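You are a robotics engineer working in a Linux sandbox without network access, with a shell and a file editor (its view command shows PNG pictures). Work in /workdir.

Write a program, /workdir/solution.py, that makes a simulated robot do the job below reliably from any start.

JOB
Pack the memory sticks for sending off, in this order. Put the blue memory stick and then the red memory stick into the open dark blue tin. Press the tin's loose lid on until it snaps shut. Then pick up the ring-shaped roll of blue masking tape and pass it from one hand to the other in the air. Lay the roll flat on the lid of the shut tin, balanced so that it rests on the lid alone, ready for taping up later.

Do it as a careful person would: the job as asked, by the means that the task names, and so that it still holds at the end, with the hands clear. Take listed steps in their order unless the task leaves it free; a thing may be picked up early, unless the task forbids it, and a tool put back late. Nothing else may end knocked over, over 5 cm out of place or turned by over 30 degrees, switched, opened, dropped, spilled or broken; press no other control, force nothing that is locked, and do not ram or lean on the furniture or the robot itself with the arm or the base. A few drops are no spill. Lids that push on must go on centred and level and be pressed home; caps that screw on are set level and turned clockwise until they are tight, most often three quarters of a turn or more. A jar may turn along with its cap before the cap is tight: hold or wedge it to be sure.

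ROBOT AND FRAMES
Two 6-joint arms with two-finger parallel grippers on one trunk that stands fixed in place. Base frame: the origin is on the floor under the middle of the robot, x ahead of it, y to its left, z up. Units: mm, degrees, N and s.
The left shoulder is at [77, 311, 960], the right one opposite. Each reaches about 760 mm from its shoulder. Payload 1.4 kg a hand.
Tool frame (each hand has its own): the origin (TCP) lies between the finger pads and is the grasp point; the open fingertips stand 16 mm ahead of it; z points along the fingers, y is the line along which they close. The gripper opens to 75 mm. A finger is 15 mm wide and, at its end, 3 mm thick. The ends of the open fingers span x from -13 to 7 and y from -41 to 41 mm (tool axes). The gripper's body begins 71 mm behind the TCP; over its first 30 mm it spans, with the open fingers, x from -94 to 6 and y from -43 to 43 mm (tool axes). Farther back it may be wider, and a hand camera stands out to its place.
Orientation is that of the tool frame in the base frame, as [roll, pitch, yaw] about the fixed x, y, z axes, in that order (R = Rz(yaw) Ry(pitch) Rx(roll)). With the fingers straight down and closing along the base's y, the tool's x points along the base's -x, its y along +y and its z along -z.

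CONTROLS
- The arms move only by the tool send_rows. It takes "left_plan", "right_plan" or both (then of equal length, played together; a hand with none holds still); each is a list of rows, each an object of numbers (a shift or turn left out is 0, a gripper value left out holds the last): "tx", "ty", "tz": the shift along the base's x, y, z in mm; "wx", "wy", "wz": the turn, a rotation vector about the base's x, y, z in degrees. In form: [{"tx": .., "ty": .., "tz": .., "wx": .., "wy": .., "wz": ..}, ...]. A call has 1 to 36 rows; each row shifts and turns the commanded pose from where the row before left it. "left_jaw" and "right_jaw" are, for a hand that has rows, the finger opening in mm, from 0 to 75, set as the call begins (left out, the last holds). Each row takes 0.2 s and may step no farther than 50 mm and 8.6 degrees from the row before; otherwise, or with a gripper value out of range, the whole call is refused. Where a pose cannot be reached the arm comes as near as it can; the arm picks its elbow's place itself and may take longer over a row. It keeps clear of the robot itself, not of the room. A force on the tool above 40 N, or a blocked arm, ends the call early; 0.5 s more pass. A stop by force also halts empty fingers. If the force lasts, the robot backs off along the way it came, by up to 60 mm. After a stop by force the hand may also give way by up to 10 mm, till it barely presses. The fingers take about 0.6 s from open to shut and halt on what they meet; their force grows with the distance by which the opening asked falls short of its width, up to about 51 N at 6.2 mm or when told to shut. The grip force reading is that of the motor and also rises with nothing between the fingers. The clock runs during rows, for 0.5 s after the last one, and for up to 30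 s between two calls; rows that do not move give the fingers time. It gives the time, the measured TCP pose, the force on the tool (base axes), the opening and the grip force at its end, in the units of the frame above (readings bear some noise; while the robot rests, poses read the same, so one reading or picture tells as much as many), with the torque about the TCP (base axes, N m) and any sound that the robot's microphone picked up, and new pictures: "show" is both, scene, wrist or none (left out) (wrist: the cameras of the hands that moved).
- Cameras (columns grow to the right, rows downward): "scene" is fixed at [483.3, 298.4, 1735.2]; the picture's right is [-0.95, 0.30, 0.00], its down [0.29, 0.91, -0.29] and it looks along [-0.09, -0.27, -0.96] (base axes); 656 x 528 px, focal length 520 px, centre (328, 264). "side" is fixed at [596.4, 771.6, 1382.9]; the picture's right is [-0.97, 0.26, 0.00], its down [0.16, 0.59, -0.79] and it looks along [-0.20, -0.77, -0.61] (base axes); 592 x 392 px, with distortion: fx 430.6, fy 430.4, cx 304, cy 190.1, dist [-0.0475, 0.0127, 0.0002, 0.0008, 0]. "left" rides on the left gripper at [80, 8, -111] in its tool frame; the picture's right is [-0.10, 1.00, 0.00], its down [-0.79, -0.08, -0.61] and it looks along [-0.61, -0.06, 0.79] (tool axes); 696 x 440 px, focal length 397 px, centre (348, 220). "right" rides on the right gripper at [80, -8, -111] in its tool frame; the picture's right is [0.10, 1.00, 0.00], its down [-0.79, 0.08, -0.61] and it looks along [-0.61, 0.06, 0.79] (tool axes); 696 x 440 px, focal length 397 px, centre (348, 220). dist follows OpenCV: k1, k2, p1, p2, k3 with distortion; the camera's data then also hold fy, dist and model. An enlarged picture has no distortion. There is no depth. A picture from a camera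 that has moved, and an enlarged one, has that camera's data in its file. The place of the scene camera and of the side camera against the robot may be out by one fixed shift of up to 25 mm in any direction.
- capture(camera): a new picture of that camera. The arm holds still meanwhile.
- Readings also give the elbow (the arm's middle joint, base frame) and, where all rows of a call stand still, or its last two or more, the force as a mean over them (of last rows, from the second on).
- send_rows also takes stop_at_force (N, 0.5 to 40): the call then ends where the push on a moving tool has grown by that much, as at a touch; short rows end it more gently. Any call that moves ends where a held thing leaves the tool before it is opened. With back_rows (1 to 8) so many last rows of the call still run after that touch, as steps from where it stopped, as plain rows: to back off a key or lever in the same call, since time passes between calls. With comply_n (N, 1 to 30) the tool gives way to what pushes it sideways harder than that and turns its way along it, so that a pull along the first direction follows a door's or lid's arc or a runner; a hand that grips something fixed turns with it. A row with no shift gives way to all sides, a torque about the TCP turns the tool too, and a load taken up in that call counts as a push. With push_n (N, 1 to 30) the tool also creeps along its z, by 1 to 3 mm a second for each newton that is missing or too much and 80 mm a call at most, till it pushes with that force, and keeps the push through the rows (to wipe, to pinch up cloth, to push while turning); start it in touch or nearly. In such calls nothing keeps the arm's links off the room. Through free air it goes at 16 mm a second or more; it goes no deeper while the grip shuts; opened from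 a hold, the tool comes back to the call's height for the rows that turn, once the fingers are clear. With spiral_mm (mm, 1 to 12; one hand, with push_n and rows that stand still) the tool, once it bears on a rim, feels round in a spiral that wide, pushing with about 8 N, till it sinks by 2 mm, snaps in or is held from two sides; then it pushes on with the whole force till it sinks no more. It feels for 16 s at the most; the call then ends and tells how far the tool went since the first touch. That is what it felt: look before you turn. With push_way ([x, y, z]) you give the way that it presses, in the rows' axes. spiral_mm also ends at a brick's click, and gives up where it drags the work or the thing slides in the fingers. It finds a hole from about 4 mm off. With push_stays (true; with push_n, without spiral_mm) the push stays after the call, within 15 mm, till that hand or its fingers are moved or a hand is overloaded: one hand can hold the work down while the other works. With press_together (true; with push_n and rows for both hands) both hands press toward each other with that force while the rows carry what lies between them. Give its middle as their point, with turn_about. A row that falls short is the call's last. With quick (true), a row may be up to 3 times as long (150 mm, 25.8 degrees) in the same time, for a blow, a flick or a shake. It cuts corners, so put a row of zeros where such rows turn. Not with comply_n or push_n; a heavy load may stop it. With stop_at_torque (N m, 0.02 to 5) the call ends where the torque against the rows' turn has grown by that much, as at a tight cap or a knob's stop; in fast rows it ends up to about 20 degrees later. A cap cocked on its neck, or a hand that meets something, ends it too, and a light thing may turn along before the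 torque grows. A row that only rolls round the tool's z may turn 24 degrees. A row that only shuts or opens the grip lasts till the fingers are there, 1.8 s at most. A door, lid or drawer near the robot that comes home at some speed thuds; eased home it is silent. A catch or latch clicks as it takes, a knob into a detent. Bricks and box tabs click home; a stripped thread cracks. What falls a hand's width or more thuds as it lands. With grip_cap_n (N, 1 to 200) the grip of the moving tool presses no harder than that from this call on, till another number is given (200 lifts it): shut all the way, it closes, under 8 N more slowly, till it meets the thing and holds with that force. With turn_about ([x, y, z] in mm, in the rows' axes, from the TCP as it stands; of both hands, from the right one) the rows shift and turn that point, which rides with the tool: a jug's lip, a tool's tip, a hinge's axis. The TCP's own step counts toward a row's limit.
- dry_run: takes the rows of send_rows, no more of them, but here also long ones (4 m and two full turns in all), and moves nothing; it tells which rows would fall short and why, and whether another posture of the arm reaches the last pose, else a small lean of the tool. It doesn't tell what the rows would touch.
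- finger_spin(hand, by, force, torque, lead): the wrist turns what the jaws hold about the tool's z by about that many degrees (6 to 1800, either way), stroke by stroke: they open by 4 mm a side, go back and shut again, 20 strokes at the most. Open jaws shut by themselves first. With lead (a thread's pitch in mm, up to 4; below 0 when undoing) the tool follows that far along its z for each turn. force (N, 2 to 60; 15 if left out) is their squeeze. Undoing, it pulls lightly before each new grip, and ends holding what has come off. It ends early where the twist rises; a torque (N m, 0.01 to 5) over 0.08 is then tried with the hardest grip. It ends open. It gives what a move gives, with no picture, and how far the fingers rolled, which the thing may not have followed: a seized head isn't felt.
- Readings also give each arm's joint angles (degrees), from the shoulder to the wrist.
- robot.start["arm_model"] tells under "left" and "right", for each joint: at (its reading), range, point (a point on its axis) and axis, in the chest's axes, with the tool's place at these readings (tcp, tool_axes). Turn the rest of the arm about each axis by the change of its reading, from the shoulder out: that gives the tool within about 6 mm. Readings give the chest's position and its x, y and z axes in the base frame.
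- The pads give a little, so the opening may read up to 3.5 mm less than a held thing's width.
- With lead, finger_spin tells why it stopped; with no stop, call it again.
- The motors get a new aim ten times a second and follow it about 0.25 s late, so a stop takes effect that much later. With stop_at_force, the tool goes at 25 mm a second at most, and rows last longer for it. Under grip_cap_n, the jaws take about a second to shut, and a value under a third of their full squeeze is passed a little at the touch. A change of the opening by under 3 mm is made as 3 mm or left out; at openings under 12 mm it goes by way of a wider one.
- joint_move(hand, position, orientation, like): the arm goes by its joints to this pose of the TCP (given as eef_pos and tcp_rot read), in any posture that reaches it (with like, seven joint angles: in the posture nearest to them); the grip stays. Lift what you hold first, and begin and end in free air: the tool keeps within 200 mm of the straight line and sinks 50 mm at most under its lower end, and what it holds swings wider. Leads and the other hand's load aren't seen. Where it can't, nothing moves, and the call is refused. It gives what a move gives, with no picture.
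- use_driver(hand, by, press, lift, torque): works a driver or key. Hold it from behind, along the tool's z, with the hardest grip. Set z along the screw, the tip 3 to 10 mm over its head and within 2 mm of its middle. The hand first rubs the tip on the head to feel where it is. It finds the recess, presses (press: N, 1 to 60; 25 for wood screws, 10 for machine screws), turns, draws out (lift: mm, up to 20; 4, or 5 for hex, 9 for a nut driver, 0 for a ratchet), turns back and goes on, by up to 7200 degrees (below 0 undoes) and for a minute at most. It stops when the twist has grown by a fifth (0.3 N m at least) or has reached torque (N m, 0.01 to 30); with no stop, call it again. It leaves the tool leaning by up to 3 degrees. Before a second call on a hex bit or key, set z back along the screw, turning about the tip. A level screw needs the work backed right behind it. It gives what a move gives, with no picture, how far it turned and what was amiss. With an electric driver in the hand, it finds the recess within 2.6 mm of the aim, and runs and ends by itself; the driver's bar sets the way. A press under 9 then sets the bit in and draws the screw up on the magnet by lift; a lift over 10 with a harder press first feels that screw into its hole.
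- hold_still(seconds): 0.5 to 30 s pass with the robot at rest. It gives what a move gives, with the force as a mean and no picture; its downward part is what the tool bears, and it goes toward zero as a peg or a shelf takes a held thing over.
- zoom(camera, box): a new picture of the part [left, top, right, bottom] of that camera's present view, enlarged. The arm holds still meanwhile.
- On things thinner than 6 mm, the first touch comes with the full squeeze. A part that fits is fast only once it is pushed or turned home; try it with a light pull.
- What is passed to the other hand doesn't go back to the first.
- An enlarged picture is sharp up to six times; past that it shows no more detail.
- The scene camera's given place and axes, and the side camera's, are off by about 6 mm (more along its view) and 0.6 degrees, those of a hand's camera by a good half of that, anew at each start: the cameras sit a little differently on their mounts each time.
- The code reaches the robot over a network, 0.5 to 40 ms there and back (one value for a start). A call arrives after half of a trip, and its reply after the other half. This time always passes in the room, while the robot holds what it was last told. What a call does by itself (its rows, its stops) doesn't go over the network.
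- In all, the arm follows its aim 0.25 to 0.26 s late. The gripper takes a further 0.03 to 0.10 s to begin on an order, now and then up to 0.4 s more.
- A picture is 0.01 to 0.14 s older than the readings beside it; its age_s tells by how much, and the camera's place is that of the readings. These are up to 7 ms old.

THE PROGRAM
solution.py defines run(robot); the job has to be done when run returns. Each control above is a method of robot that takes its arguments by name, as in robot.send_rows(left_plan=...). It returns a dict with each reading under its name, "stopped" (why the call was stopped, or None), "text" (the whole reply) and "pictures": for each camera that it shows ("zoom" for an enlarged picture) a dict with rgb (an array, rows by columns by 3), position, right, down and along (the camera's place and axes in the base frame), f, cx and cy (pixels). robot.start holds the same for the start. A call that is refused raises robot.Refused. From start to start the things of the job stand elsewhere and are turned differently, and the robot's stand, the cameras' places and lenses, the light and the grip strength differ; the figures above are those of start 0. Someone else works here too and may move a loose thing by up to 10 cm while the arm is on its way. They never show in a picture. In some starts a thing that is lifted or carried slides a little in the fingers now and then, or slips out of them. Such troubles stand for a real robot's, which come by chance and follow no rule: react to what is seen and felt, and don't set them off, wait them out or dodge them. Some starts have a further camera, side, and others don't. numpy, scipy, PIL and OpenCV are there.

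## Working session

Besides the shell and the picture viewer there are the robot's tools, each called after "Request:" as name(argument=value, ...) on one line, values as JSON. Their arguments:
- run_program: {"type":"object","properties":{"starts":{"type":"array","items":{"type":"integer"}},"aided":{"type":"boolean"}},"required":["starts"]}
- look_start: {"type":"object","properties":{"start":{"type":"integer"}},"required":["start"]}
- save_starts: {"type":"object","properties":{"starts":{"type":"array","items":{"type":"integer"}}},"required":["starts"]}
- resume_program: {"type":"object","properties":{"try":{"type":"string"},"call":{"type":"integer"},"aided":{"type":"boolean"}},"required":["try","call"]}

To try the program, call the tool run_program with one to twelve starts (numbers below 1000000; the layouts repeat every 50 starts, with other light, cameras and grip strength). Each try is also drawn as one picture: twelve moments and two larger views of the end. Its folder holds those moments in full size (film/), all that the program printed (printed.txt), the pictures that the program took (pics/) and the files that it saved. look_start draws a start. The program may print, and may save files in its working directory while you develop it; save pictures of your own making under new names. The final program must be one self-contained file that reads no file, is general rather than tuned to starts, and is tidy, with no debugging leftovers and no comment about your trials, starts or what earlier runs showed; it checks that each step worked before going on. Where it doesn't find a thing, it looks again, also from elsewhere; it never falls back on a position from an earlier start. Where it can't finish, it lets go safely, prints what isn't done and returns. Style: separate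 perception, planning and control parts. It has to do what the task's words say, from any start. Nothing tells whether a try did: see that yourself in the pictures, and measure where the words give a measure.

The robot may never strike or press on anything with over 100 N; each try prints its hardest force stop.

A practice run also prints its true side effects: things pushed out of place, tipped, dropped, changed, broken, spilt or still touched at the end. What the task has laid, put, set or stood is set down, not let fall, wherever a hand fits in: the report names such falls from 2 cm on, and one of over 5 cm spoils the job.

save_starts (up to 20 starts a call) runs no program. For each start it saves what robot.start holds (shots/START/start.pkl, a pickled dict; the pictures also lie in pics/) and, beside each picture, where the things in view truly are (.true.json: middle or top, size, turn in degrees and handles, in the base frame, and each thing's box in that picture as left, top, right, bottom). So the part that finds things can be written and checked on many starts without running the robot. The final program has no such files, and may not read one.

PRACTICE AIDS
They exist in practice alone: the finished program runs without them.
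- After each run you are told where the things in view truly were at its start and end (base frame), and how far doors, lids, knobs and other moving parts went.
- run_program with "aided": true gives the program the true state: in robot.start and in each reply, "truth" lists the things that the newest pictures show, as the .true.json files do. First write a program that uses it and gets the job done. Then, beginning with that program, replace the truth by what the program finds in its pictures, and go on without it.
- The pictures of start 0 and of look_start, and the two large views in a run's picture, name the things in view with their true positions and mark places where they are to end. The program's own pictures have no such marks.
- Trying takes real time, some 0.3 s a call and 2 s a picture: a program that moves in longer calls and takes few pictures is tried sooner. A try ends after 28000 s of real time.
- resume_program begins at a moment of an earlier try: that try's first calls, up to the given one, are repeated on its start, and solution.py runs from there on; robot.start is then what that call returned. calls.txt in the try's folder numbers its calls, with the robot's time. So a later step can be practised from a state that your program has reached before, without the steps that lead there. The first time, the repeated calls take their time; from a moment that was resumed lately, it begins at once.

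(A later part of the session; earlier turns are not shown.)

```bash
cd /workdir && cat src/p3_world.py src/p4_eyes.py
```

```text
# ======================================================================================
# Perception: measuring things exactly
# ======================================================================================

# Spreads of a thing's pose (x, y, z and the turns about them).
ROUGH = np.array([40, 40, 0.1, 0.1, 0.1, 30])       # flat, but otherwise hardly known
NUDGED = np.array([2, 2, 0, 0, 0, 2.5])             # it may have been touched
LOOSE = np.array([2, 2, 2, 3, 3, 3])                # between the fingers, or not surely flat
SLIPPED = np.array([6, 0.5, 6, 2, 12, 2])           # it may have slid between the fingers


@dataclass
class Fit:
    """A thing's pose in a camera's frame, and what its lines in the picture tell about that pose."""
    view: np.ndarray
    information: np.ndarray
    gradient: np.ndarray
    count: int              # points of its lines that were found where they belong
    support: float          # their share of those that should show


def thing_lines(picture, name, view):
    shape = SHAPES[name]
    lines = [(*picture.line_in_view(line, view), line.kind, shape.colour, line.spread) for line in shape.lines]
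    if shape.outline:
        lines.append((*picture.silhouette(shape.body, view), "border", shape.colour, 0.15))
    return lines


def finger_lines(picture, opening, view):
    lines = []
    for side in (-1, 1):
        points, across = picture.silhouette(finger_end(side, opening), view, 2.0)
        lines.append((points[points[:, 2] > -2], across[points[:, 2] > -2], "border", "black", 0.05))
    return lines


def weigh_matches(picture, view, matches, scale):
    """Robust normal equations for a nudge of view; each line may lie a little off as a whole."""
    information, gradient, count = np.zeros((6, 6)), np.zeros(6), 0
    for points, across, targets, spread in matches:
        seen = carry(view, points)
        misses = ((targets - picture.project(seen)) * across).sum(1)
        zoom = picture.focal[0] / seen[:, 2:]
        push = zoom * np.c_[across, -(across * seen[:, :2]).sum(1) / seen[:, 2]]
        slopes = np.c_[push, np.radians(np.cross(seen - view[:3, 3], push)), np.ones(len(seen))]
        weights = 1 / (1 + (misses / scale) ** 2) ** 2 / max(1, len(seen) / 40) / (0.3 + spread) ** 2
        normal, pull = slopes.T @ (weights[:, None] * slopes), slopes.T @ (weights * misses)
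        firmness = normal[6, 6] + 1 / ((spread * zoom.mean()) ** 2 + 0.15 ** 2)
        information += normal[:6, :6] - np.outer(normal[:6, 6], normal[:6, 6]) / firmness
        gradient += pull[:6] - normal[:6, 6] * pull[6] / firmness
        count += int((np.abs(misses - pull[6] / firmness) < 1 + spread * zoom.mean()).sum())
    return information, gradient, count


def fit_lines(picture, lines_at, hidden, start, expected, covariance, reach):
    """Moves a model from start till its lines lie on those in the picture."""
    view, firmness = start, np.linalg.inv(covariance + 1e-4 * np.eye(6))
    for reach in np.geomspace(max(reach, 3), 2.5, 5):
        matches, due = [], 0
        for points, across, kind, colour, spread in lines_at(view):
            pixels = picture.project(carry(view, points))
            shown = picture.shows(pixels, hidden)
            if shown.sum() >= 5:
                targets, found = picture.seek(pixels[shown], across[shown], reach, kind, colour)
                due += shown.sum()
                if found.any():
                    matches.append((points[shown][found], across[shown][found], targets[found], spread))
        for scale in reach * np.array([1, 0.7, 0.5, 0.4]):
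            information, gradient, _ = weigh_matches(picture, view, matches, scale)
            view = nudged(view, np.linalg.solve(information + firmness,
                                                gradient + firmness @ difference(expected, view)))
    information, gradient, count = weigh_matches(picture, view, matches, 1.0)
    return Fit(view, information, gradient, count, count / max(due, 1))


class World:
    """A Kalman filter over where the things lie and how far the arms' readings and the cameras are out."""

    JOINTS = np.array([1.0, 1.5, 2.5, 3.0, 1.5, 2.5])       # error of the joint readings
    DRIFT = np.array([0.12, 0.12, 0.15, 0.4, 0.3, 0.4])     # its change from one posture to another
    WOBBLE = np.array([1.4, 1.4, 1.4, 0.4, 0.4, 0.4])       # error of the tool that changes as it moves
    HAND_MOUNT = np.array([4, 4, 4, 0.4, 0.4, 0.4])         # error of a camera's given place
    FIXED_MOUNT = np.array([18, 18, 18, 0.7, 0.7, 0.7])

    def __init__(self, start):
        chest = np.array(start["chest position"])
        self.kinematics = {hand: Kinematics(start["arm_model"][hand], chest) for hand in HANDS}
        self.fixed_cameras = [camera for camera in ("scene", "side") if camera in start["pictures"]]
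        spreads = {"desk": [5.0], **{name: ROUGH for name in SHAPES}}
        spreads.update({(camera, "mount"): self.FIXED_MOUNT for camera in self.fixed_cameras})
        for hand in HANDS:
            spreads.update({(hand, "joints"): self.JOINTS, (hand, "wobble"): self.WOBBLE,
                            (hand, "mount"): self.HAND_MOUNT})
        ends = np.cumsum([len(spread) for spread in spreads.values()])
        self.part = {key: slice(end - len(spreads[key]), end) for key, end in zip(spreads, ends)}
        self.state = np.zeros(ends[-1])
        self.covariance = np.diag(np.concatenate(list(spreads.values())) ** 2)
        self.anchors = {}       # for each thing: what bears it (the desk, a hand, the tin) and its pose there
        self.readings, self.joints, self.openings, self.elbows = {}, {}, {}, {}
        self.note(start)
        self.measured_at = dict(self.joints)
        self.mounts = {camera: Picture(start["pictures"][camera]).pose for camera in (*HANDS, *self.fixed_cameras)}
        for hand in HANDS:
            self.mounts[hand] = inverse(self.readings[hand]) @ self.mounts[hand]
            self._bound_errors(hand)

    def _bound_errors(self, hand):
        """The joints' errors largely cancel at the fingertips, which lie within millimetres of their reading."""
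        arm = self.kinematics[hand]
        joints = arm.joints_for(tool_pose(arm.base + (420, 0, NOMINAL_DESK_Z), 0, 15))
        near = Fit(arm.forward(joints), np.diag([1, 1, 1, 0, 0, 0]) / 4.0 ** 2, np.zeros(6), 0, 1.0)
        self.absorb(lambda state: arm.forward(joints + self.joint_errors(hand, state)), near)

    def note(self, reply):
        for hand in HANDS:
            rotation = Rotation.from_euler("xyz", reply[f"{hand}_tcp_rot"], degrees=True).as_matrix()
            self.joints[hand] = np.array(reply[f"{hand}_joint angles"])[Kinematics.MOVING]
            self.note_reading(hand, pose(reply[f"{hand}_eef_pos"], rotation))
            self.openings[hand] = reply[f"{hand}_opening"]
            self.elbows[hand] = np.array(reply[f"{hand}_elbow"])

    def note_reading(self, hand, reading):
        self.readings[hand] = reading
        joints = self.kinematics[hand].joints_for(reading)
        if joints is not None:
            self.joints[hand] = joints

    def _value(self, key, state=None):
        return (self.state if state is None else state)[self.part[key]]

    def desk(self, state=None):
        return NOMINAL_DESK_Z + self._value("desk", state)[0]

    def joint_errors(self, hand, state=None):
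        return self._value((hand, "joints"), state)

    def tool(self, hand, state=None):
        frame = self.kinematics[hand].forward(self.joints[hand] + self.joint_errors(hand, state))
        return nudged(frame, self._value((hand, "wobble"), state))

    def joints_for(self, hand, tool):
        """The joint readings at which the tool truly has this pose; None if it is too far away."""
        joints = self.kinematics[hand].joints_for(nudged(tool, -self._value((hand, "wobble"))))
        return None if joints is None else joints - self.joint_errors(hand)

    def slack(self, hand, tool):
        joints = self.joints_for(hand, tool)
        return -99.0 if joints is None else self.kinematics[hand].room(joints)

    def mount(self, camera, state=None):
        return nudged(self.mounts[camera], self._value((camera, "mount"), state))

    def camera(self, camera, state=None):
        mount = self.mount(camera, state)
        return self.tool(camera, state) @ mount if camera in HANDS else mount

    def frame(self, name, state=None):
        """The pose of the desk's top, of a hand or of a thing."""
        if name == "desk":
            return pose((0, 0, self.desk(state)))
        if name in HANDS:
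            return self.tool(name, state)
        return self.frame(self.bearer(name), state) @ self.on_bearer(name, state)

    def bearer(self, name):
        return self.anchors[name][0] if name in self.anchors else None

    def on_bearer(self, name, state=None):
        return nudged(self.anchors[name][1], self._value(name, state))

    def moves_with(self, name, other):
        return name == other or name in self.anchors and self.moves_with(self.bearer(name), other)

    def load(self, hand):
        return next((name for name in self.anchors if self.bearer(name) == hand), None)

    def put(self, name, frame, bearer, spread):
        """Begins anew with a thing at this pose."""
        self.anchors[name] = bearer, inverse(self.frame(bearer)) @ frame
        part = self.part[name]
        self.state[part] = self.covariance[part, :] = self.covariance[:, part] = 0
        self.loosen(name, spread)

    def forget(self, name):
        for other in [other for other in self.anchors if self.bearer(other) == name]:
            self.forget(other)
        self.anchors.pop(name, None)

    def loosen(self, key, spread):
        self.covariance[self.part[key], self.part[key]] += np.diag(np.square(spread))

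    def allow_for_motion(self):
        """What was learned about an arm fades as its posture changes."""
        for hand in HANDS:
            way = np.abs(self.joints[hand] - self.measured_at[hand]).max()
            if way > 0.2:
                kept, part = 0.93 * np.exp(-way / 25), self.part[hand, "wobble"]
                self.state[part] *= kept
                self.covariance[part, :] *= kept
                self.covariance[:, part] *= kept
                self.loosen((hand, "wobble"), self.WOBBLE * np.sqrt(1 - kept ** 2))
                self.loosen((hand, "joints"), self.DRIFT * np.sqrt(min(way, 90) / 60))
                self.measured_at[hand] = self.joints[hand]

    def view_of(self, name, camera):
        return lambda state: inverse(self.camera(camera, state)) @ self.frame(name, state)

    @staticmethod
    def _slopes(view_at, state):
        view = view_at(state)
        return np.array([difference(view_at(state + 0.01 * unit), view) / 0.01 for unit in np.eye(len(state))]).T

    def expect(self, view_at):
        """The pose that view_at gives for the present state, and its covariance."""
        slopes = self._slopes(view_at, self.state)
        return view_at(self.state), slopes @ self.covariance @ slopes.T

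    @staticmethod
    def surprise(fit, view, covariance):
        """By how many standard deviations a fit departs from an expected pose."""
        information = fit.information + 1e-4 * np.eye(6)
        pull = fit.gradient - fit.information @ difference(view, fit.view)
        return np.sqrt(abs(pull @ np.linalg.solve(information + information @ covariance @ information, pull)))

    def absorb(self, view_at, fit):
        state = self.state
        for _ in range(2):
            slopes = self._slopes(view_at, state)
            miss = difference(view_at(state), fit.view) + slopes @ (self.state - state)
            spread = self.covariance @ slopes.T
            gain = spread @ np.linalg.inv(np.eye(6) + fit.information @ slopes @ spread)
            state = self.state + gain @ (fit.gradient - fit.information @ miss)
        covariance = self.covariance - gain @ fit.information @ spread.T
        self.state, self.covariance = state, (covariance + covariance.T) / 2


# ======================================================================================
# Perception: looking
# ======================================================================================

WORK_AREA = ((220, 780), (-500, 520))       # x and y range in which things are sought


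class View:
    """One picture, and the measuring of things in it."""

    def __init__(self, world, camera, picture):
        self.world, self.camera, self.picture = world, camera, picture
        if camera in HANDS:
            world.note_reading(camera, picture.pose @ inverse(world.mounts[camera]))
        world.allow_for_motion()

    def cover(self, parts, margin=3):
        to_camera = inverse(self.world.camera(self.camera))
        return self.picture.cover([carry(to_camera, part) for part in parts], margin)

    def robot_parts(self):
        world, parts = self.world, []
        joint = box(*[(-45, 45)] * 3)
        for hand in HANDS:
            tool = world.tool(hand)
            parts += [carry(tool, part) for part in gripper_parts(world.openings[hand])]
            if hand != self.camera:
                wrist = carry(tool, world.kinematics[hand].wrist)
                parts += [carry(tool, CAMERA_BOX), np.vstack([joint + wrist, joint + wrist + (0, 0, 70),
                                                              joint + world.elbows[hand]])]
        return parts

    def hidden(self, name):
        """Mask of where the robot or another thing would hide this thing."""
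        world = self.world
        eye, to_thing = world.camera(self.camera)[:3, 3], inverse(world.frame(name))

        def distance(thing):
            return length(carry(world.frame(thing), (0, 0, SHAPES[thing].size[2])) - eye)

        def hides(other):
            if world.moves_with(name, other) or other in STICKS and world.bearer(other) == "tin":
                return False
            return world.bearer(other) in (*HANDS, name) or distance(other) < distance(name)

        parts = [part for part in self.robot_parts() if carry(to_thing, part)[:, 2].max() > SHAPES[name].size[2]]
        mask = self.cover(parts + [carry(world.frame(other), SHAPES[other].body)
                                   for other in world.anchors if hides(other)])
        if name in STICKS and world.bearer(name) == "tin":
            mask |= cv2.dilate(1 - self.cover([carry(world.frame("tin"), TIN_MOUTH)], 0), np.ones((5, 5), np.uint8))
        return mask

    def shows(self, name):
        """The share of a thing that should be in plain sight."""
        points = carry(self.world.view_of(name, self.camera)(None), SHAPES[name].body)
        return (self.picture.shows(self.picture.project(points), self.hidden(name)) & (points[:, 2] > 30)).mean()

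    def measure_fingers(self):
        """Learns from the fingertips where the camera sits on the hand."""
        world, picture = self.world, self.picture

        def view_at(state):
            return inverse(world.mount(self.camera, state))

        expected, covariance = world.expect(view_at)
        fit = fit_lines(picture, lambda view: finger_lines(picture, world.openings[self.camera], view),
                        np.zeros(picture.rgb.shape[:2], np.uint8), expected, expected, covariance,
                        min(8 * np.sqrt(np.trace(covariance[:3, :3])), 24))
        if fit.support > 0.7:
            world.absorb(view_at, fit)
        return fit.support > 0.7

    def unclaimed(self, name, frame):
        """A function that tells which places, given in a frame, aren't known to be another thing's."""
        world = self.world
        others = [(inverse(frame) @ world.frame(other))[:3, 3] for other in world.anchors
                  if other != name and name not in STICKS]
        return lambda x, y: np.all([np.hypot(x - a, y - b) > 25 for a, b, level in others if abs(level) < 3]
                                   + [np.isfinite(x)], axis=0)

    def candidates(self, name, count):
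        """The best rough matches of a thing all over the desk."""
        top = TopView(self.picture, self.world.camera(self.camera), self.cover(self.robot_parts()),
                      WORK_AREA, self.world.desk() + SHAPES[name].size[2], 2.0)
        return top.search(name, self.unclaimed(name, self.world.frame("desk")), count)

    def sight(self, name, radius):
        """The best rough match of a thing in its own plane, within radius of where it is believed to be."""
        world, shape = self.world, SHAPES[name]
        frame, half = world.frame(name), radius + shape.size[0] / 2 + 20
        top = TopView(self.picture, inverse(frame) @ world.camera(self.camera), self.hidden(name),
                      [(-half, half)] * 2, shape.size[2], 1.0 if half < 120 else 1.5)
        unclaimed = self.unclaimed(name, frame)
        best, = top.search(name, lambda x, y: (np.hypot(x, y) < radius) & unclaimed(x, y),
                           on_desk=world.bearer(name) == "desk")
        yaw = wrap(yaw_of(best.frame), shape.period) if shape.period else 0
        return Sighting(frame @ flat_pose(*best.frame[:3, 3], yaw), best.score)

    def expect(self, name, freedom=np.zeros(6)):
        """A thing's pose in the camera's frame and its covariance, given some more freedom on its bearer."""
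        world = self.world
        expected, covariance = world.expect(world.view_of(name, self.camera))
        axes = np.kron(np.eye(2), world.view_of(world.bearer(name), self.camera)(None)[:3, :3]) * freedom
        return expected, covariance + axes @ axes.T

    def fit(self, name, start=None, freedom=np.zeros(6)):
        """Fits a thing's lines, beginning where it is believed to be or at another pose."""
        picture = self.picture
        expected, covariance = self.expect(name, freedom)
        doubt = np.sqrt(np.trace(covariance[:3, :3])) + np.radians(np.sqrt(np.trace(covariance[3:, 3:]))) * 30
        if start is not None:
            expected, doubt = inverse(self.world.camera(self.camera)) @ start, 2.0
        reach = min(2 * doubt, 7) * picture.focal[0] / max(expected[2, 3], 50)
        return fit_lines(picture, lambda view: thing_lines(picture, name, view), self.hidden(name),
                         expected, expected, covariance, reach)

    def measure(self, name, radius=0):
        """Measures a thing where it is believed to be or, failing that, within radius; tells if it was there."""
        world = self.world
        freedom = SLIPPED if world.bearer(name) in HANDS else ROUGH
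        at_rest, moved = self.expect(name), self.expect(name, freedom)

        def credit(fit):
            return (fit.count >= 20) * (fit.support - np.clip((world.surprise(fit, *moved) - 4) / 15, 0, 0.2))

        fits = [self.fit(name)]
        if radius and (credit(fits[0]) < 0.85 or world.surprise(fits[0], *at_rest) > 4):
            sighting = self.sight(name, radius)
            start = sighting.frame if sighting.score > 0.25 else world.frame(name)
            fits += [self.fit(name, None, freedom), self.fit(name, start, freedom)]
            for shift in ((6, 0, 0), (-6, 0, 0), (0, 6, 0), (0, -6, 0)):
                if max(map(credit, fits)) < 0.88:
                    fits.append(self.fit(name, start @ pose(shift), freedom))
        best = max(fits, key=credit)
        askew = world.surprise(best, *moved) > 7
        if credit(best) < 0.6 or askew and "tin" in name:
            return False
        if world.surprise(best, *at_rest) > 5:
            world.loosen(name, freedom + 3 * LOOSE * askew)
        world.absorb(world.view_of(name, self.camera), best)
        return True


class Eyes:
    """Takes pictures and keeps the world's estimate up to date."""

    LIKELY, CERTAIN = 0.98, 1.3     # quality of a match: its lines' support plus half its colours' score

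    def __init__(self, robot, world):
        self.robot, self.world = robot, world

    def view(self, camera):
        return View(self.world, camera, Picture(self.robot.capture(camera=camera)["pictures"][camera]))

    def enlarge(self, view, frame, radius):
        """A closer view of what lies within radius of a pose."""
        picture = view.picture
        point = carry(inverse(self.world.camera(view.camera)), frame[:3, 3])
        size = np.array([picture.width, picture.height])
        half = np.clip(radius * picture.focal[0] / point[2] / picture.height, 1 / 12, 0.5) * size
        middle = np.clip(picture.project(point), half, size - half)
        corners = np.r_[middle - half, middle + half].round().astype(int).tolist()
        reply = self.robot.zoom(camera=view.camera, box=corners)
        return View(self.world, view.camera, Picture(reply["pictures"]["zoom"], picture.wood))

    def find(self, name, view, guesses=()):
        """Seeks a thing all over the desk, and near guesses (pose, bearer); tells if it was found."""
        world, matches = self.world, []
        places = [(sighting.frame, "desk", 12) for sighting in view.candidates(name, 4) if sighting.score > 0.25]
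        for frame, bearer, radius in places + [(*guess, 35) for guess in guesses]:
            world.put(name, frame, bearer, ROUGH)
            close = self.enlarge(view, frame, SHAPES[name].size[0] / 2 + radius + 18)
            sighting = close.sight(name, radius)
            fit = close.fit(name, sighting.frame)
            matches.append((fit.support + sighting.score / 2, sighting.frame, bearer, fit))
            if matches[-1][0] > self.CERTAIN:
                break
        quality, frame, bearer, fit = max(matches, key=lambda match: match[0], default=[0] * 4)
        if quality < self.LIKELY:
            world.forget(name)
            return False
        world.put(name, frame, bearer, ROUGH)
        world.absorb(world.view_of(name, view.camera), fit)
        return True

    def free_desk(self, view):
        """A function that tells which points lie over desk that has none but the known things on it."""
        world, maps = self.world, view.picture.maps
        known = view.cover([carry(world.frame(name), SHAPES[name].body) for name in world.anchors], 4)
        taken = ((maps["wood"] < 0.5) | (maps["light"] < -0.9)) & (known == 0)

        def is_free(points):
            points = np.c_[points[:, :2], np.full(len(points), world.desk())]
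            return view.picture.shows(view.picture.project(carry(inverse(world.camera(view.camera)), points)), taken)

        return is_free
```

```bash
cd /workdir && cat src/p5_plan.py
```

```text
# ======================================================================================
# Planning: grips and goals
# ======================================================================================

CARRY_HEIGHT = 45.0         # of the lowest part of a hand or its load over the desk, on the way
TURN_OVER = pose((0, 0, SHAPES["roll"].size[2]), turn((180, 0, 0)))     # the roll's frame, seen from its other face


@dataclass
class Grip:
    tool: np.ndarray        # in the thing's frame
    width: float            # of what lies between the fingers
    opening: float          # before they shut
    force: float
    cost: float
    style: tuple = ()       # grips of one style differ only by a turn of the roll


@dataclass
class Transfer:
    """A hand takes a thing and brings it to goal, a pose in the bearer's frame; then another hand may go on."""
    name: str
    hand: str
    grip: Grip
    bearer: str
    goal: np.ndarray
    merit: float = 0.0
    then: "Transfer" = None


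def touching(point, heading, pitch):
    """The tool with the lowest edge of its fingertips at point's height."""
    tool = tool_pose(point + turn((0, 0, heading)) @ (5 * np.sin(np.radians(pitch)), 0, 0), heading, pitch)
    return raised(tool, point[2] - carry(tool, finger_end(1, 0))[:, 2].min())


def make_grips():
    def grip(point, heading, pitch, width, opening, cost=0.0, force=20.0, style=()):
        return Grip(touching(point, heading, pitch), width, opening, force, cost + abs(pitch - 15) / 10, style)

    product, pitches = itertools.product, (-10, 0, 10, 17, 24, 30, 36)
    stick = [grip((0, 0, 0), heading, pitch, 56, opening, (72 - opening) / 2)
             for heading, pitch, opening in product((90, -90), pitches, (72, 64))]
    stick += [grip((6, 0, 0), heading, pitch, 18, 40, 5) for heading, pitch in product((0, 180), pitches)]
    lid = [grip((x, 0, 0), heading, pitch, 61, opening, abs(x) / 8 + (OPEN - opening) / 2)
           for x, heading, pitch, opening in product((0, -20, 20), (0, 180), pitches, (OPEN, 68))]
    tin = [grip((x, 0, 7), heading, pitch, 60, OPEN, abs(x) / 8)
           for x, heading, pitch in product((0, -20, 20), (0, 180), pitches)]
    roll = [grip(turn((0, 0, angle)) @ (47, 0, 8), angle - 90 * side, pitch, 18, 44, force=35, style=(side, pitch))
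            for angle, side, pitch in product(range(0, 360, 15), (1, -1), (10, 20, 30))]
    return {"blue stick": stick, "red stick": stick, "lid": lid, "tin": tin, "shut tin": tin, "roll": roll}


GRIPS = make_grips()
BEARERS = {"blue stick": "tin", "red stick": "tin", "lid": "tin", "roll": "shut tin"}      # in the job's order
GOALS = {   # where each thing belongs, in its bearer's frame; the sticks lie side by side
    **{name: [flat_pose(0, y, TIN_FLOOR, yaw) for y in (-12, 12) for yaw in (0, 180)] for name in STICKS},
    "lid": [flat_pose(0, 0, 18, yaw) for yaw in (0, 180)],
    "roll": [flat_pose(0, 0, 20, yaw) for yaw in range(0, 360, 15)],
}


def release_opening(name, grip):
    """Inside the tin there is little room to open the fingers."""
    return grip.width + 7 if name in STICKS else grip.opening


@functools.lru_cache(None)
def gripper_points(opening):
    """Points all over the gripper and its camera, in the tool frame."""
    blocks = [share * part[:, None] + (1 - share) * part for part in (*gripper_parts(opening), CAMERA_BOX)
              for share in (0.12, 0.25, 0.38, 0.5)]
    return np.unique(np.vstack([block.reshape(-1, 3) for block in blocks]).round(), axis=0)


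def bulk(world, hand, opening):
    """Points of a hand and its load, in the tool frame."""
    load = world.load(hand)
    parts = [carry(world.on_bearer(load), SHAPES[load].body)] if load else []
    return np.vstack([gripper_points(round(opening)), *parts])


def clearance(points, layout):
    """The least distance from points to the things of a layout; below 0 if they reach into one."""
    least = 99.0
    points = points[points[:, 2] < points[:, 2].min() + 70]
    for name, frame in layout.items():
        shape = SHAPES[name]
        x, y, z = carry(inverse(frame), points).T
        aside, above = outside_by(x, y, *shape.size[:2], shape.radius), z - shape.size[2]
        if shape.wall:
            aside = np.maximum(aside, -aside - shape.wall)
        apart = np.where(np.minimum(aside, above) > 0, np.hypot(aside, above), np.maximum(aside, above))
        least = min(least, apart.min())
    return least


def without(layout, *names):
    return {name: frame for name, frame in layout.items() if name not in names}


# ======================================================================================
# Planning: what to move where
# ======================================================================================

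class Planner:
    """Chooses hands, grips and places. A layout gives the poses of the things that are not in a hand."""

    TIGHT, EASY, AMPLE = 2.0, 7.0, 12.0         # slack of the joints

    def __init__(self, world):
        self.world = world
        self.is_free = lambda points: np.ones(len(points), bool)
        self.taker = None                       # the hand that the roll has been passed to

    def layout(self):
        world = self.world
        return {name: world.frame(name) for name in world.anchors
                if not any(world.moves_with(name, hand) for hand in HANDS)}

    def ease(self, hand, tool):
        """The slack that an arm has at a pose and on the way down to it."""
        slack = self.world.slack(hand, tool)
        return slack if slack < 0 else min(slack, self.world.slack(hand, raised(tool, 30)))

    def holds(self, name, layout, hands=HANDS):
        """The ways to take a thing, as transfers without a goal, best first."""
        found, others = [], without(layout, name)
        for hand, grip in itertools.product(hands, GRIPS[name]):
            tool = layout[name] @ grip.tool
            ease = self.ease(hand, tool)
            if ease >= self.TIGHT:
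                points = carry(tool, gripper_points(grip.opening))
                room = clearance(points, others)
                if room > 1.5:
                    clutter = 1 - self.is_free(points[points[:, 2] < points[:, 2].min() + 25]).mean()
                    merit = min(ease, 16) / 2 + min(room, 8) - grip.cost - 10 * clutter
                    found.append(Transfer(name, hand, grip, None, None, merit))
        return sorted(found, key=lambda hold: -hold.merit)

    def complete(self, holds, layout, bearer, goals, margin):
        """The best transfer that begins with one of these holds and ends at one of the goals, or None."""
        base, best = layout[bearer] if bearer in layout else self.world.frame(bearer), None
        for hold, goal in itertools.product(holds, goals):
            if best and hold.merit + 13 <= best.merit:
                break
            tool = base @ goal @ hold.grip.tool
            ease = self.ease(hold.hand, tool)
            if ease >= margin:
                others = without(layout, *[name for name in layout if self.world.moves_with(name, hold.name)])
                inside = STICKS if hold.name not in STICKS and bearer != "desk" else ()
                room = min(clearance(carry(tool, gripper_points(release_opening(hold.name, hold.grip))), others),
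                           clearance(carry(base @ goal, SHAPES[hold.name].body), without(others, bearer, *inside)))
                merit = hold.merit + min(ease, 16) / 2 + min(room, 5)
                if room > 1 and (best is None or merit > best.merit):
                    best = replace(hold, bearer=bearer, goal=goal, merit=merit)
        return best

    def meetings(self, giver):
        """Poses for passing the roll: nearly upright and low between the arms, a face to each hand."""
        side = 1 if giver == "left" else -1
        middle = np.mean([arm.base for arm in self.world.kinematics.values()], axis=0)
        for ahead, facing in itertools.product((370, 430), (70, 90, 110)):
            ring = pose(middle + (ahead, 0, 0), turn((0, 0, side * facing)) @ turn((0, 80, 0)))
            ring = shifted(ring, -12.5 * ring[:3, 2])
            yield raised(ring, self.world.desk() + 65 - carry(ring, SHAPES["roll"].body)[:, 2].min())

    def passing(self, layout, margin):
        """The best way for one hand to take up the roll and for the other to lay it down, or None."""
        world, options = self.world, []

        def in_reach(hand, ring, by_style):
            for grip in GRIPS["roll"]:
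                tool = ring @ grip.tool
                slack = world.slack(hand, tool) if by_style.get(grip.style) else 0
                if slack > self.EASY and carry(tool, gripper_points(grip.opening))[:, 2].min() > world.desk() + 40:
                    yield by_style[grip.style].merit + min(slack, 20), tool, grip

        for giver, taker in (HANDS, HANDS[::-1]):
            takes = {hold.grip.style: hold for hold in reversed(self.holds("roll", layout, [giver]))}
            lays = {grip.style: self.complete([Transfer("roll", taker, grip, None, None, -grip.cost)], layout,
                                              BEARERS["roll"], GOALS["roll"], margin)
                    for grip in GRIPS["roll"][:6] if takes}
            for ring in self.meetings(giver) if any(lays.values()) else ():
                for give, get in itertools.product(in_reach(giver, ring, takes),
                                                   in_reach(taker, ring @ TURN_OVER, lays)):
                    options.append((give[0] + get[0], give[1], takes[give[2].style], get[1], lays[get[2].style]))
        for merit, giving, take, getting, lay in sorted(options, key=lambda option: -option[0]):
            if length(giving[:3, 3] - getting[:3, 3]) > 60:
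                points = gripper_points(take.grip.opening)
                if cKDTree(carry(giving, points)).query(carry(getting, points))[0].min() > 30:
                    ring = giving @ inverse(take.grip.tool)
                    grip = replace(lay.grip, tool=inverse(ring @ TURN_OVER) @ getting)
                    lay = replace(lay, grip=grip, goal=lay.goal @ lay.grip.tool @ inverse(grip.tool))
                    return replace(take, bearer="desk", goal=inverse(world.frame("desk")) @ ring, then=lay)
        return None

    def in_turn(self, names, layout, margin):
        """The first of the transfers that bring these things where they belong, or None if any fails."""
        layout, plans = dict(layout), []
        for name in names:
            if name == "roll" and "tin" in layout:
                layout = {**without(layout, "tin", "lid", *STICKS), "shut tin": layout["tin"]}
            if name == "roll" and not self.taker:
                plans.append(self.passing(layout, margin))
            else:
                holds = self.holds(name, layout, [self.taker] if name == "roll" else HANDS)
                plans.append(self.complete(holds, layout, BEARERS[name], GOALS[name], margin))
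            if plans[-1] is None:
                return None
            layout[name] = layout[BEARERS[name]] @ plans[-1].goal
        return plans[0]

    def spots(self, name, near):
        """Free places for a thing in the desk's frame, those first that differ least from a pose."""
        world, shape = self.world, SHAPES[name]
        others = {other: frame for other, frame in self.layout().items() if not world.moves_with(other, name)}
        outline = rounded_solid(shape.size[0] + 30, shape.size[1] + 30, shape.radius + 15,
                                [(inset, 0) for inset in (0, 10, 20)], 6)
        shifts, turns = range(-200, 201, 20), range(-80, 81, 20) if shape.period else range(-180, 180, 45)
        for x, y, yaw in sorted(itertools.product(shifts, shifts, turns),
                                key=lambda move: np.hypot(*move[:2]) / 50 + abs(move[2]) / 35):
            spot = flat_pose(near[0, 3] + x, near[1, 3] + y, 0, yaw_of(near) + yaw)
            points = carry(world.frame("desk") @ spot, outline)
            if self.is_free(points).mean() > 0.98 and clearance(points, others) > 3:
                yield spot

    def make_room(self, moved, names):
        """A transfer of one thing across the desk after which all of these things can be dealt with, or None."""
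        world, layout = self.world, self.layout()
        holds = self.holds(moved, layout, [self.taker] if moved == "roll" and self.taker else HANDS)[:20]
        for spot in itertools.islice(self.spots(moved, layout[moved]), 600 if holds else 0):
            move = world.frame("desk") @ spot @ inverse(layout[moved])
            after = {name: move @ frame if world.moves_with(name, moved) else frame for name, frame in layout.items()}
            plan = self.complete(holds, layout, "desk", [spot], self.EASY)
            if plan and self.in_turn(names, after, self.AMPLE):
                return plan
        return None

    def next_transfer(self, names):
        """What to move next so as to get these things where they belong."""
        layout, first = self.layout(), names[:1]
        names = first + [name for name in names[1:] if name in layout and self.holds(name, without(layout, "tin"))]
        plan = (self.in_turn(names, layout, self.EASY) or self.make_room(BEARERS[names[0]], names)
                or self.in_turn(first, layout, self.TIGHT))
        for moved in sorted(layout, key=lambda name: (name != BEARERS[names[0]], name != names[0])):
            plan = plan or self.make_room(moved, first)
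        if plan is None:
            raise StepFailed(f"no way was found to move the {names[0]}")
        return plan

    def as_held(self, plan):
        """A transfer with its grip as it has turned out."""
        return replace(plan, grip=replace(plan.grip, tool=inverse(self.world.on_bearer(plan.name))))

    def set_aside(self, plan, near):
        """A transfer of a held thing to a free place on the desk."""
        for spot in self.spots(plan.name, near):
            aside = self.complete([self.as_held(plan)], self.layout(), "desk", [spot], self.EASY)
            if aside:
                return aside
        raise StepFailed(f"no place was found for the {plan.name}")

    # Poses on the way

    def parked(self, hand):
        base = self.world.kinematics[hand].base
        offset = np.array([180, 160 * np.sign(base[1]), self.world.desk() + 195])
        return tool_pose(base + offset, np.degrees(np.arctan2(offset[1], offset[0])), 0)

    def sweep(self, hand):
        """Poses from which a hand's camera overlooks its half of the desk."""
        base = self.world.kinematics[hand].base
        return [tool_pose(np.array([base[0] + 270, base[1] * share, self.world.desk() + 180]), 0, -10)
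                for share in (0.95, 0.3)]

    def within_reach(self, hand, tool):
        """A pose in free air, leaned and shifted as little as will let the arm get there."""
        inward = (self.world.kinematics[hand].base - tool[:3, 3]) * (1, 1, 0)
        inward /= length(inward)
        for lean, shift in sorted(itertools.product(range(-16, 17, 4), range(-40, 41, 10)),
                                  key=lambda change: abs(change[0]) + abs(change[1]) / 2):
            changed = nudged(tool, np.r_[shift * inward, lean * np.cross((0, 0, 1), inward)])
            if self.world.slack(hand, changed) > 1:
                return changed
        return tool

    def viewpoint(self, hand, name):
        """The steepest easy pose from which an empty hand has a good look at a thing."""
        over = carry(self.world.frame(name), (0, 0, SHAPES[name].size[2])) + (0, 0, CARRY_HEIGHT + 10)
        way = over - self.world.kinematics[hand].base
        heading = np.degrees(np.arctan2(way[1], way[0]))
        tools = [touching(over - 35 * turn((0, 0, heading))[:, 0], heading, pitch) for pitch in range(0, 41, 5)]
        return self.within_reach(hand, max(tools, key=lambda tool: min(self.ease(hand, tool), self.AMPLE)))

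    def nearest_hand(self, name):
        return min(HANDS, key=lambda hand: length((self.world.frame(name)[:3, 3] - self.world.kinematics[hand].base)[:2]))

    def over(self, hand, tool):
        """The tool raised to where the hand and its load pass over everything."""
        points = carry(tool, bulk(self.world, hand, OPEN))
        floor = self.world.desk() + CARRY_HEIGHT
        height = max(floor - points[:, 2].min(), self.hover_height(hand, tool, OPEN) + 5)
        return self.within_reach(hand, raised(tool, height))

    def hover_height(self, hand, tool, opening):
        """How far over a pose the hand and its load have room to settle."""
        points, layout = carry(tool, bulk(self.world, hand, opening)), self.layout()
        return next((height for height in range(14, 60, 3) if clearance(points + (0, 0, height), layout) > 12), 60)

    def beside(self, hand, name, tool):
        """A pose near the tool's goal from which the camera looks past the load at what will bear it."""
        tool = self.over(hand, tool)
        across = tool[:3, 1] * (1, 1, 0)
        back = np.cross((0, 0, 1), across)
        offset = self.world.on_bearer(name)[1, 3]
        if name in STICKS:
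            return self.within_reach(hand, shifted(tool, 35 * back + (0, 0, 10)))
        sides = [np.sign(offset)] if abs(offset) > 20 else [1, -1]
        views = [shifted(tool, (offset + 85 * side) * across + way * back) for side in sides for way in (45, 75)]
        return self.within_reach(hand, max(views, key=lambda view: min(self.world.slack(hand, view), self.AMPLE)))
```

```bash
cd /workdir && cat src/p6_arm.py src/p7_job.py
```

```text
# ======================================================================================
# Control: one arm
# ======================================================================================

class Arm:
    """Brings a hand to true poses, making up for the readings' errors and the joints' friction."""

    FRICTION = np.array([0.25, 0.78, 0.6, 0.35, 0.2, 0.3])      # degrees by which a joint trails
    STIFFNESS = np.radians([80, 80, 80, 10, 10, 10])            # N m for each degree
    SHAKE = 2.2 * FRICTION * (1, 1, -1, 1, 1, 1)

    def __init__(self, robot, world, hand):
        self.robot, self.world, self.hand = robot, world, hand
        self.kinematics = world.kinematics[hand]
        self.command = world.readings[hand]     # where the tool would be read without friction
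        self.reply = None

    @property
    def tool(self):
        return self.world.tool(self.hand)

    @property
    def opening(self):
        return self.world.openings[self.hand]

    @property
    def heard(self):
        return str(self.reply.get("heard"))

    def send(self, commands, opening=None, **options):
        """Plays a list of commanded poses, and tells whether it got to the end."""
        steps = []
        for command in commands:
            way = difference(command, self.command)
            for left in range(int(max(length(way[:3]) / 48, length(way[3:]) / 8.3)) + 1, 0, -1):
                steps.append(np.round(difference(command, self.command) / left, 1))
                self.command = nudged(self.command, steps[-1])
        for first in range(0, len(steps), 36):
            rows = [dict(zip(("tx", "ty", "tz", "wx", "wy", "wz"), step.tolist())) for step in steps[first:first + 36]]
            if opening is not None:
                options[f"{self.hand}_jaw"] = float(opening)
            try:
                self.reply = self.robot.send_rows(**{f"{self.hand}_plan": rows}, **options)
            except self.robot.Refused as refusal:
                self.command = self.world.readings[self.hand]
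                raise StepFailed(f"a move was refused: {refusal}") from refusal
            self.world.note(self.reply)
            if self.reply["stopped"] or "out of reach" in self.reply["text"]:
                self.command = self.world.readings[self.hand]
                return False
        return True

    def joints_for(self, goal):
        joints = self.world.joints_for(self.hand, goal)
        if joints is None or self.kinematics.room(joints) < 0:
            raise StepFailed(f"the {self.hand} arm cannot reach {np.round(goal[:3, 3])}")
        return joints

    def path_to(self, goal, pace, came=0):
        """Commands that lead the joints evenly to a true pose, each ahead by its friction.

        A joint that stays, or goes on the way that it just came, keeps the lead that it has.
        """
        now, forward = self.world.joints[self.hand], self.kinematics.forward
        way = self.joints_for(goal) - now
        told = self.kinematics.joints_for(self.command)
        keeps = (np.abs(way) < 0.25 * self.FRICTION) | (came * np.sign(way) > 0.2)
        lead = np.where(keeps, 0 if told is None else told - now, np.sign(way) * self.FRICTION)
        samples = [forward(now + part * way) for part in np.linspace(0, 1, 11)]
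        steps = np.array([difference(after, before) for before, after in zip(samples, samples[1:])])
        count = 15 * max(np.linalg.norm(steps[:, :3], axis=1).max() / pace,
                         np.linalg.norm(steps[:, 3:], axis=1).max() / 8)
        parts = np.linspace(0, 1, int(count) + 3)
        parts = parts * parts * (3 - 2 * parts)
        points, errors = bulk(self.world, self.hand, self.opening), self.world.joint_errors(self.hand)
        lowest = np.array([carry(forward(now + errors + part * way), points)[:, 2].min() for part in parts])
        commands = []
        for part, dip in zip(parts, (1 - parts) * lowest[0] + parts * lowest[-1] - lowest):
            command = forward(now + lead + part * way)
            lifted = raised(command, max(dip, 0))
            commands.append(lifted if self.kinematics.slack(lifted) > 0 else command)
        return commands

    def move(self, goal, pace=35, opening=None, came=0):
        if not self.send(self.path_to(goal, pace, came), opening):
            raise StepFailed(f"the {self.hand} arm was stopped: {self.reply['stopped'] or 'out of reach'}")

    def ease_to(self, goal):
        """Goes slowly to a true pose in two legs; the second makes up for the miss of the first."""
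        joints, way = self.world.joints[self.hand], (goal - self.tool)[:3, 3]
        self.move(shifted(goal, -way * min(0.5, 9 / length(way))), pace=8)
        self.move(goal, pace=6, came=self.world.joints[self.hand] - joints)

    def settle(self, goal):
        """Shakes the joints free of their friction at a true pose; needs 10 mm of room below."""
        joints = self.joints_for(goal)
        swings = [self.kinematics.forward(joints + self.SHAKE * size * (-1) ** k)
                  for k, size in enumerate(np.linspace(1, 0, 11))]
        if self.send(swings):
            self.command = nudged(self.command, 0.7 * difference(self.world.readings[self.hand], self.command))

    def push_down(self, force):
        """Winds the joints up so that the fingertips, which must be in touch, push straight down."""
        joints, forward = self.world.joints[self.hand], self.kinematics.forward
        true = joints + self.world.joint_errors(self.hand)
        rises = np.array([(forward(true + 0.1 * unit) - forward(true))[2] @ (*TIP, 1) for unit in np.eye(6)])
        lead = -force * rises / np.radians(0.1) / 1000 / self.STIFFNESS
        return self.send([forward(joints + lead + np.clip(lead, -self.FRICTION, self.FRICTION))] * 2)

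    def set_jaw(self, opening, **options):
        self.send([self.command] * 4, opening, **options)


# ======================================================================================
# Control: handling things
# ======================================================================================

class Worker:
    """Looks at, picks, places, presses and passes things, and checks each move."""

    OVERSHOOT = 2.5         # by which a hand aims below what it is to touch

    def __init__(self, robot):
        self.world = World(robot.start)
        self.eyes = Eyes(robot, self.world)
        self.planner = Planner(self.world)
        self.arms = {hand: Arm(robot, self.world, hand) for hand in HANDS}
        self.holding = None         # the transfer under way and where its thing was taken from

    def park(self, *hands):
        for hand in hands:
            goal = self.planner.parked(hand)
            if length(difference(goal, self.arms[hand].tool)[:3]) > 40:
                self.arms[hand].move(goal, pace=45)

    def take_turn(self, hand):
        self.park(*[other for other in HANDS if other != hand])
        return self.arms[hand]

    def overviews(self):
        """Views of the desk, the handiest first."""
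        self.park(*HANDS)
        for camera in self.world.fixed_cameras:
            yield self.eyes.view(camera)
        for hand in HANDS:
            for viewpoint in self.planner.sweep(hand):
                self.take_turn(hand).move(viewpoint)
                yield self.eyes.view(hand)

    def look(self, arm, name=None, radius=0):
        """Measures the hand's load and a thing; with a radius to seek it in, fails if the thing isn't there."""
        world, view = self.world, self.eyes.view(arm.hand)
        if world.load(arm.hand):
            view.measure(world.load(arm.hand), 15)
        else:
            view.measure_fingers()
        if name in SHAPES and not view.measure(name, radius) and radius:
            if world.bearer(name) not in HANDS:
                world.forget(name)
            raise StepFailed(f"the {name} is not where it was")
        return view

    def inspect(self, hand, name):
        arm = self.take_turn(hand)
        arm.move(self.planner.viewpoint(hand, name), opening=OPEN)
        return self.look(arm, name, 120)

    def home_in(self, arm, goal, name, tolerance):
        """Settles a hand at goal(), a pose that follows from what its camera sees of a thing."""
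        for _ in range(5):
            arm.move(goal(), pace=15)
            arm.settle(goal())
            self.look(arm, name)
            miss = difference(goal(), arm.tool)
            if length(miss[:2]) < tolerance and abs(miss[2]) < 3 and length(miss[3:]) < 2:
                return
            if length(miss[:3]) > 20:
                break
        if length(miss[:3]) > 4:
            raise StepFailed(f"the {arm.hand} hand could not be lined up with the {name}")

    def come_down(self, arm, goal, name, opening, tolerance=2.0):
        """Brings a hand over goal(), lines it up there and lowers it."""
        planner = self.planner
        arm.move(planner.over(arm.hand, goal()), opening=None if self.world.load(arm.hand) else opening)
        height = planner.hover_height(arm.hand, goal(), opening)
        self.home_in(arm, lambda: raised(goal(), height), name, tolerance)
        arm.ease_to(raised(goal(), -self.OVERSHOOT))
        if arm.tool[2, 3] > goal()[2, 3] + 5:
            raise StepFailed(f"the {arm.hand} hand met something on its way down")

    def rise(self, arm):
        goal = self.planner.over(arm.hand, arm.tool)
        if goal[2, 3] > arm.tool[2, 3] + 5 and arm.tool[2, 3] < self.world.desk() + 150:
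            arm.move(goal, pace=15)

    def draw_back(self, arm, way):
        """Takes an empty hand out of the other's way."""
        goals = [shifted(arm.tool, distance * way) for distance in (60, 50, 40, 30, 20)]
        for goal in [goal for goal in goals if self.world.slack(arm.hand, goal) > 0][:1]:
            arm.move(goal, pace=15)
        self.park(arm.hand)

    def grasp(self, arm, name, grip):
        """Shuts the fingers on a thing, which centres it between them."""
        arm.set_jaw(0, grip_cap_n=grip.force)
        if abs(arm.opening - grip.width) > 4.5:
            arm.set_jaw(grip.opening)
            raise StepFailed(f"the {arm.hand} hand did not get hold of the {name}")
        held = inverse(arm.tool) @ self.world.frame(name)
        held[1, 3] = inverse(grip.tool)[1, 3]
        self.world.put(name, arm.tool @ held, arm.hand, LOOSE)

    def pick(self, plan):
        arm, origin = self.arms[plan.hand], self.world.frame(plan.name)
        self.come_down(arm, lambda: self.world.frame(plan.name) @ plan.grip.tool, plan.name, plan.grip.opening)
        self.grasp(arm, plan.name, plan.grip)
        self.holding = plan, origin
        self.rise(arm)
        self.look(arm)

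    def bring(self, plan, tolerance=2.0):
        """Lowers a held thing onto its bearer, after a look past it; gives the transfer as it was done."""
        world, planner, arm, name = self.world, self.planner, self.arms[plan.hand], plan.name

        def goal():
            return world.frame(plan.bearer) @ plan.goal @ inverse(world.on_bearer(name))

        if plan.bearer != "desk":
            arm.move(planner.beside(plan.hand, name, goal()))
            view = self.look(arm, plan.bearer, 120)
            for stick in STICKS:
                if name in STICKS and world.bearer(stick) == "tin":
                    world.loosen(stick, NUDGED)
                    view.measure(stick, 30)
            plan = planner.complete([planner.as_held(plan)], planner.layout(), plan.bearer, GOALS[name], planner.TIGHT)
            if plan is None:
                raise StepFailed(f"the {name} cannot be put in its place as it is held")
        self.come_down(arm, goal, plan.bearer, release_opening(name, plan.grip), tolerance)
        return plan

    def release(self, plan):
        world, arm = self.world, self.arms[plan.hand]
        landed, level = world.frame(plan.name), (world.frame(plan.bearer) @ plan.goal)[2, 3]
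        arm.set_jaw(release_opening(plan.name, plan.grip))
        world.put(plan.name, flat_pose(*landed[:2, 3], level, yaw_of(landed)), plan.bearer,
                  LOOSE if plan.bearer == "shut tin" else NUDGED)
        self.rise(arm)

    def press_on(self, plan):
        """Sets the lid on the tin and, still holding it, presses harder and harder till it is heard to snap."""
        world, arm = self.world, self.arms[plan.hand]
        for _ in range(4):
            plan, snapped = self.bring(plan, tolerance=1.1), False
            if length((world.frame("lid") - world.frame("tin"))[:2, 3]) < 2.2:
                snapped = any(arm.push_down(force) and "snap" in arm.heard for force in (6, 12, 17, 22, 28))
                arm.push_down(1)
            if snapped:
                return plan
            world.loosen("tin", NUDGED)
            world.loosen("lid", SLIPPED / 3)
            self.rise(arm)
        raise StepFailed("the lid did not snap")

    def hand_over(self, plan):
        """Passes the roll in the air: the taker grips its wall from the other face, and only then the giver lets go."""
        world, planner, grip = self.world, self.planner, plan.then.grip
        giver, taker = self.arms[plan.hand], self.arms[plan.then.hand]
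        meeting = world.frame("desk") @ plan.goal
        to_taker, taking = -meeting[:3, 2], meeting @ TURN_OVER @ grip.tool
        waiting = planner.within_reach(taker.hand, shifted(taking, 45 * taking[:3, 0] + 55 * to_taker))
        taker.move(waiting, opening=grip.opening)
        for back in (60, 0):
            giving = shifted(meeting @ inverse(world.on_bearer("roll")), -back * to_taker)
            giver.move(planner.within_reach(giver.hand, giving))
        self.look(giver)
        world.put("roll", world.frame("roll") @ TURN_OVER, giver.hand, LOOSE / 2)

        def goal():
            return world.frame("roll") @ grip.tool

        try:
            self.look(taker, "roll", 30)
            self.home_in(taker, lambda: shifted(goal(), 32 * to_taker), "roll", 2.0)
            taker.ease_to(goal())
            self.grasp(taker, "roll", grip)
        except StepFailed:
            self.draw_back(taker, to_taker)
            raise
        giver.set_jaw(plan.grip.opening)
        self.holding, planner.taker = (plan.then, self.holding[1]), taker.hand
        self.draw_back(giver, -to_taker)
        self.look(taker)

    def put_down(self, arm):
        """Sets a hand's load on a free spot or, if that fails, on whatever is below it."""
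        world, load = self.world, self.world.load(arm.hand)
        if load == "roll" and world.on_bearer(load)[2, 2] > 0:
            world.put(load, world.frame(load) @ TURN_OVER, arm.hand, LOOSE)
        try:
            self.rise(arm)
            self.look(arm)
            self.release(self.bring(self.planner.set_aside(*self.holding)))
        except StepFailed:
            lowest = carry(arm.tool, bulk(world, arm.hand, arm.opening))[:, 2].min()
            arm.send(arm.path_to(raised(arm.tool, world.desk() - lowest), 8), stop_at_force=12)
            arm.set_jaw(OPEN)
            world.forget(load)
            raise

    def free_hands(self):
        """After a failure: draws the empty hands back and sets down what is still held."""
        world = self.world
        for arm in self.arms.values():
            if world.load(arm.hand) and arm.opening < self.holding[0].grip.width - 8:
                world.forget(world.load(arm.hand))
            if world.load(arm.hand):
                self.put_down(arm)
            self.rise(arm)
            self.park(arm.hand)


# ======================================================================================
# The job
# ======================================================================================

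class Job:
    """Takes the steps in their order, and takes a step anew from what is then seen if it fails."""

    STEPS = {"blue stick": "putting the blue memory stick into the tin",
             "red stick": "putting the red memory stick into the tin",
             "lid": "pressing the lid shut",
             "roll": "passing the roll over and laying it on the lid"}

    def __init__(self, robot):
        self.worker = Worker(robot)
        self.world, self.planner = self.worker.world, self.worker.planner
        self.done = set()
        self.last_hand = None

    def to_do(self):
        self.done -= {name for name in self.done if self.world.bearer(name) == "desk"}
        return [name for name in self.STEPS if name not in self.done]

    def locate(self, needed):
        """Seeks whatever has been lost track of, from one view after another till the needed things are found."""
        world, eyes = self.world, self.worker.eyes
        names = ("shut tin", "roll") if "lid" in self.done else ("roll", "tin", "lid", *STICKS)
        for view in self.worker.overviews():
            for name in names:
                if name not in world.anchors:
                    bearer = BEARERS.get(name)
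                    handled = self.last_hand and bearer in world.anchors
                    guesses = [(raised(world.frame(bearer), GOALS[name][0][2, 3]), bearer)] if handled else []
                    eyes.find(name, view, guesses)
            if view.camera == "scene":
                self.planner.is_free = eyes.free_desk(view)
            if all(name in world.anchors for name in needed):
                return
        raise StepFailed("not found: " + ", ".join(name for name in needed if name not in world.anchors))

    def check(self, name):
        """Looks whether a thing lies in or on its bearer as it should; if not, it counts as lying about."""
        world, worker = self.world, self.worker
        if name not in STICKS:
            worker.inspect(self.last_hand, name)
        elif not worker.inspect(self.last_hand, "tin").measure(name, 30):
            world.forget(name)
            raise StepFailed(f"the {name} is not to be seen in the tin")
        frame = world.on_bearer(name)
        x, y, z = carry(frame, SHAPES[name].body).T
        inside = outside_by(x, y, 88, 53, 9.5).max() < 3 and z.max() < 17
        balanced = length(frame[:2, 3]) < 8 and tilt_of(frame) < 5
        if not (name in STICKS and inside or name == "roll" and balanced):
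            world.put(name, world.frame(name), "desk", LOOSE)
            raise StepFailed(f"the {name} does not sit as it should")
        self.done.add(name)

    def carry_out(self, plan):
        world, worker = self.world, self.worker
        worker.pick(plan)
        if plan.then:
            worker.hand_over(plan)
            plan = plan.then
        self.last_hand = plan.hand
        if plan.name == "lid" and plan.bearer == "tin":
            plan = worker.press_on(plan)
            self.done.add("lid")
            worker.release(plan)
            lid = world.frame("lid")
            world.forget("tin")
            world.put("shut tin", flat_pose(*lid[:2, 3], world.desk(), yaw_of(lid)), "desk", ROUGH)
        else:
            worker.release(worker.bring(plan))

    def advance(self):
        """Does what is due next."""
        world, worker, names = self.world, self.worker, self.to_do()
        needed = [names[0], BEARERS[names[0]]]
        if any(name not in world.anchors for name in needed):
            self.locate(needed)
        elif self.last_hand is None:
            self.last_hand = self.planner.nearest_hand("tin")
            worker.inspect(self.last_hand, "tin")
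        elif world.bearer(names[0]) != "desk":
            self.check(names[0])
        else:
            plan = self.planner.next_transfer(names)
            planned_at = world.frame(plan.name)
            worker.inspect(plan.hand, plan.name)
            if length(difference(world.frame(plan.name), planned_at)) < 12:
                self.carry_out(plan)

    @staticmethod
    def attempt(action, *arguments):
        try:
            action(*arguments)
        except StepFailed as trouble:
            print(f"Trouble: {trouble}.")
            return False
        return True

    def run(self):
        failures = 0
        for _ in range(80):
            if not self.to_do() or failures > 10:
                break
            if not self.attempt(self.advance):
                failures += 1
                any(self.attempt(self.worker.free_hands) for _ in range(3))
        for hand in HANDS:
            self.attempt(self.worker.park, hand)
        for name in self.to_do():
            print(f"Not done: {self.STEPS[name]}.")


def run(robot):
    Job(robot).run()
```

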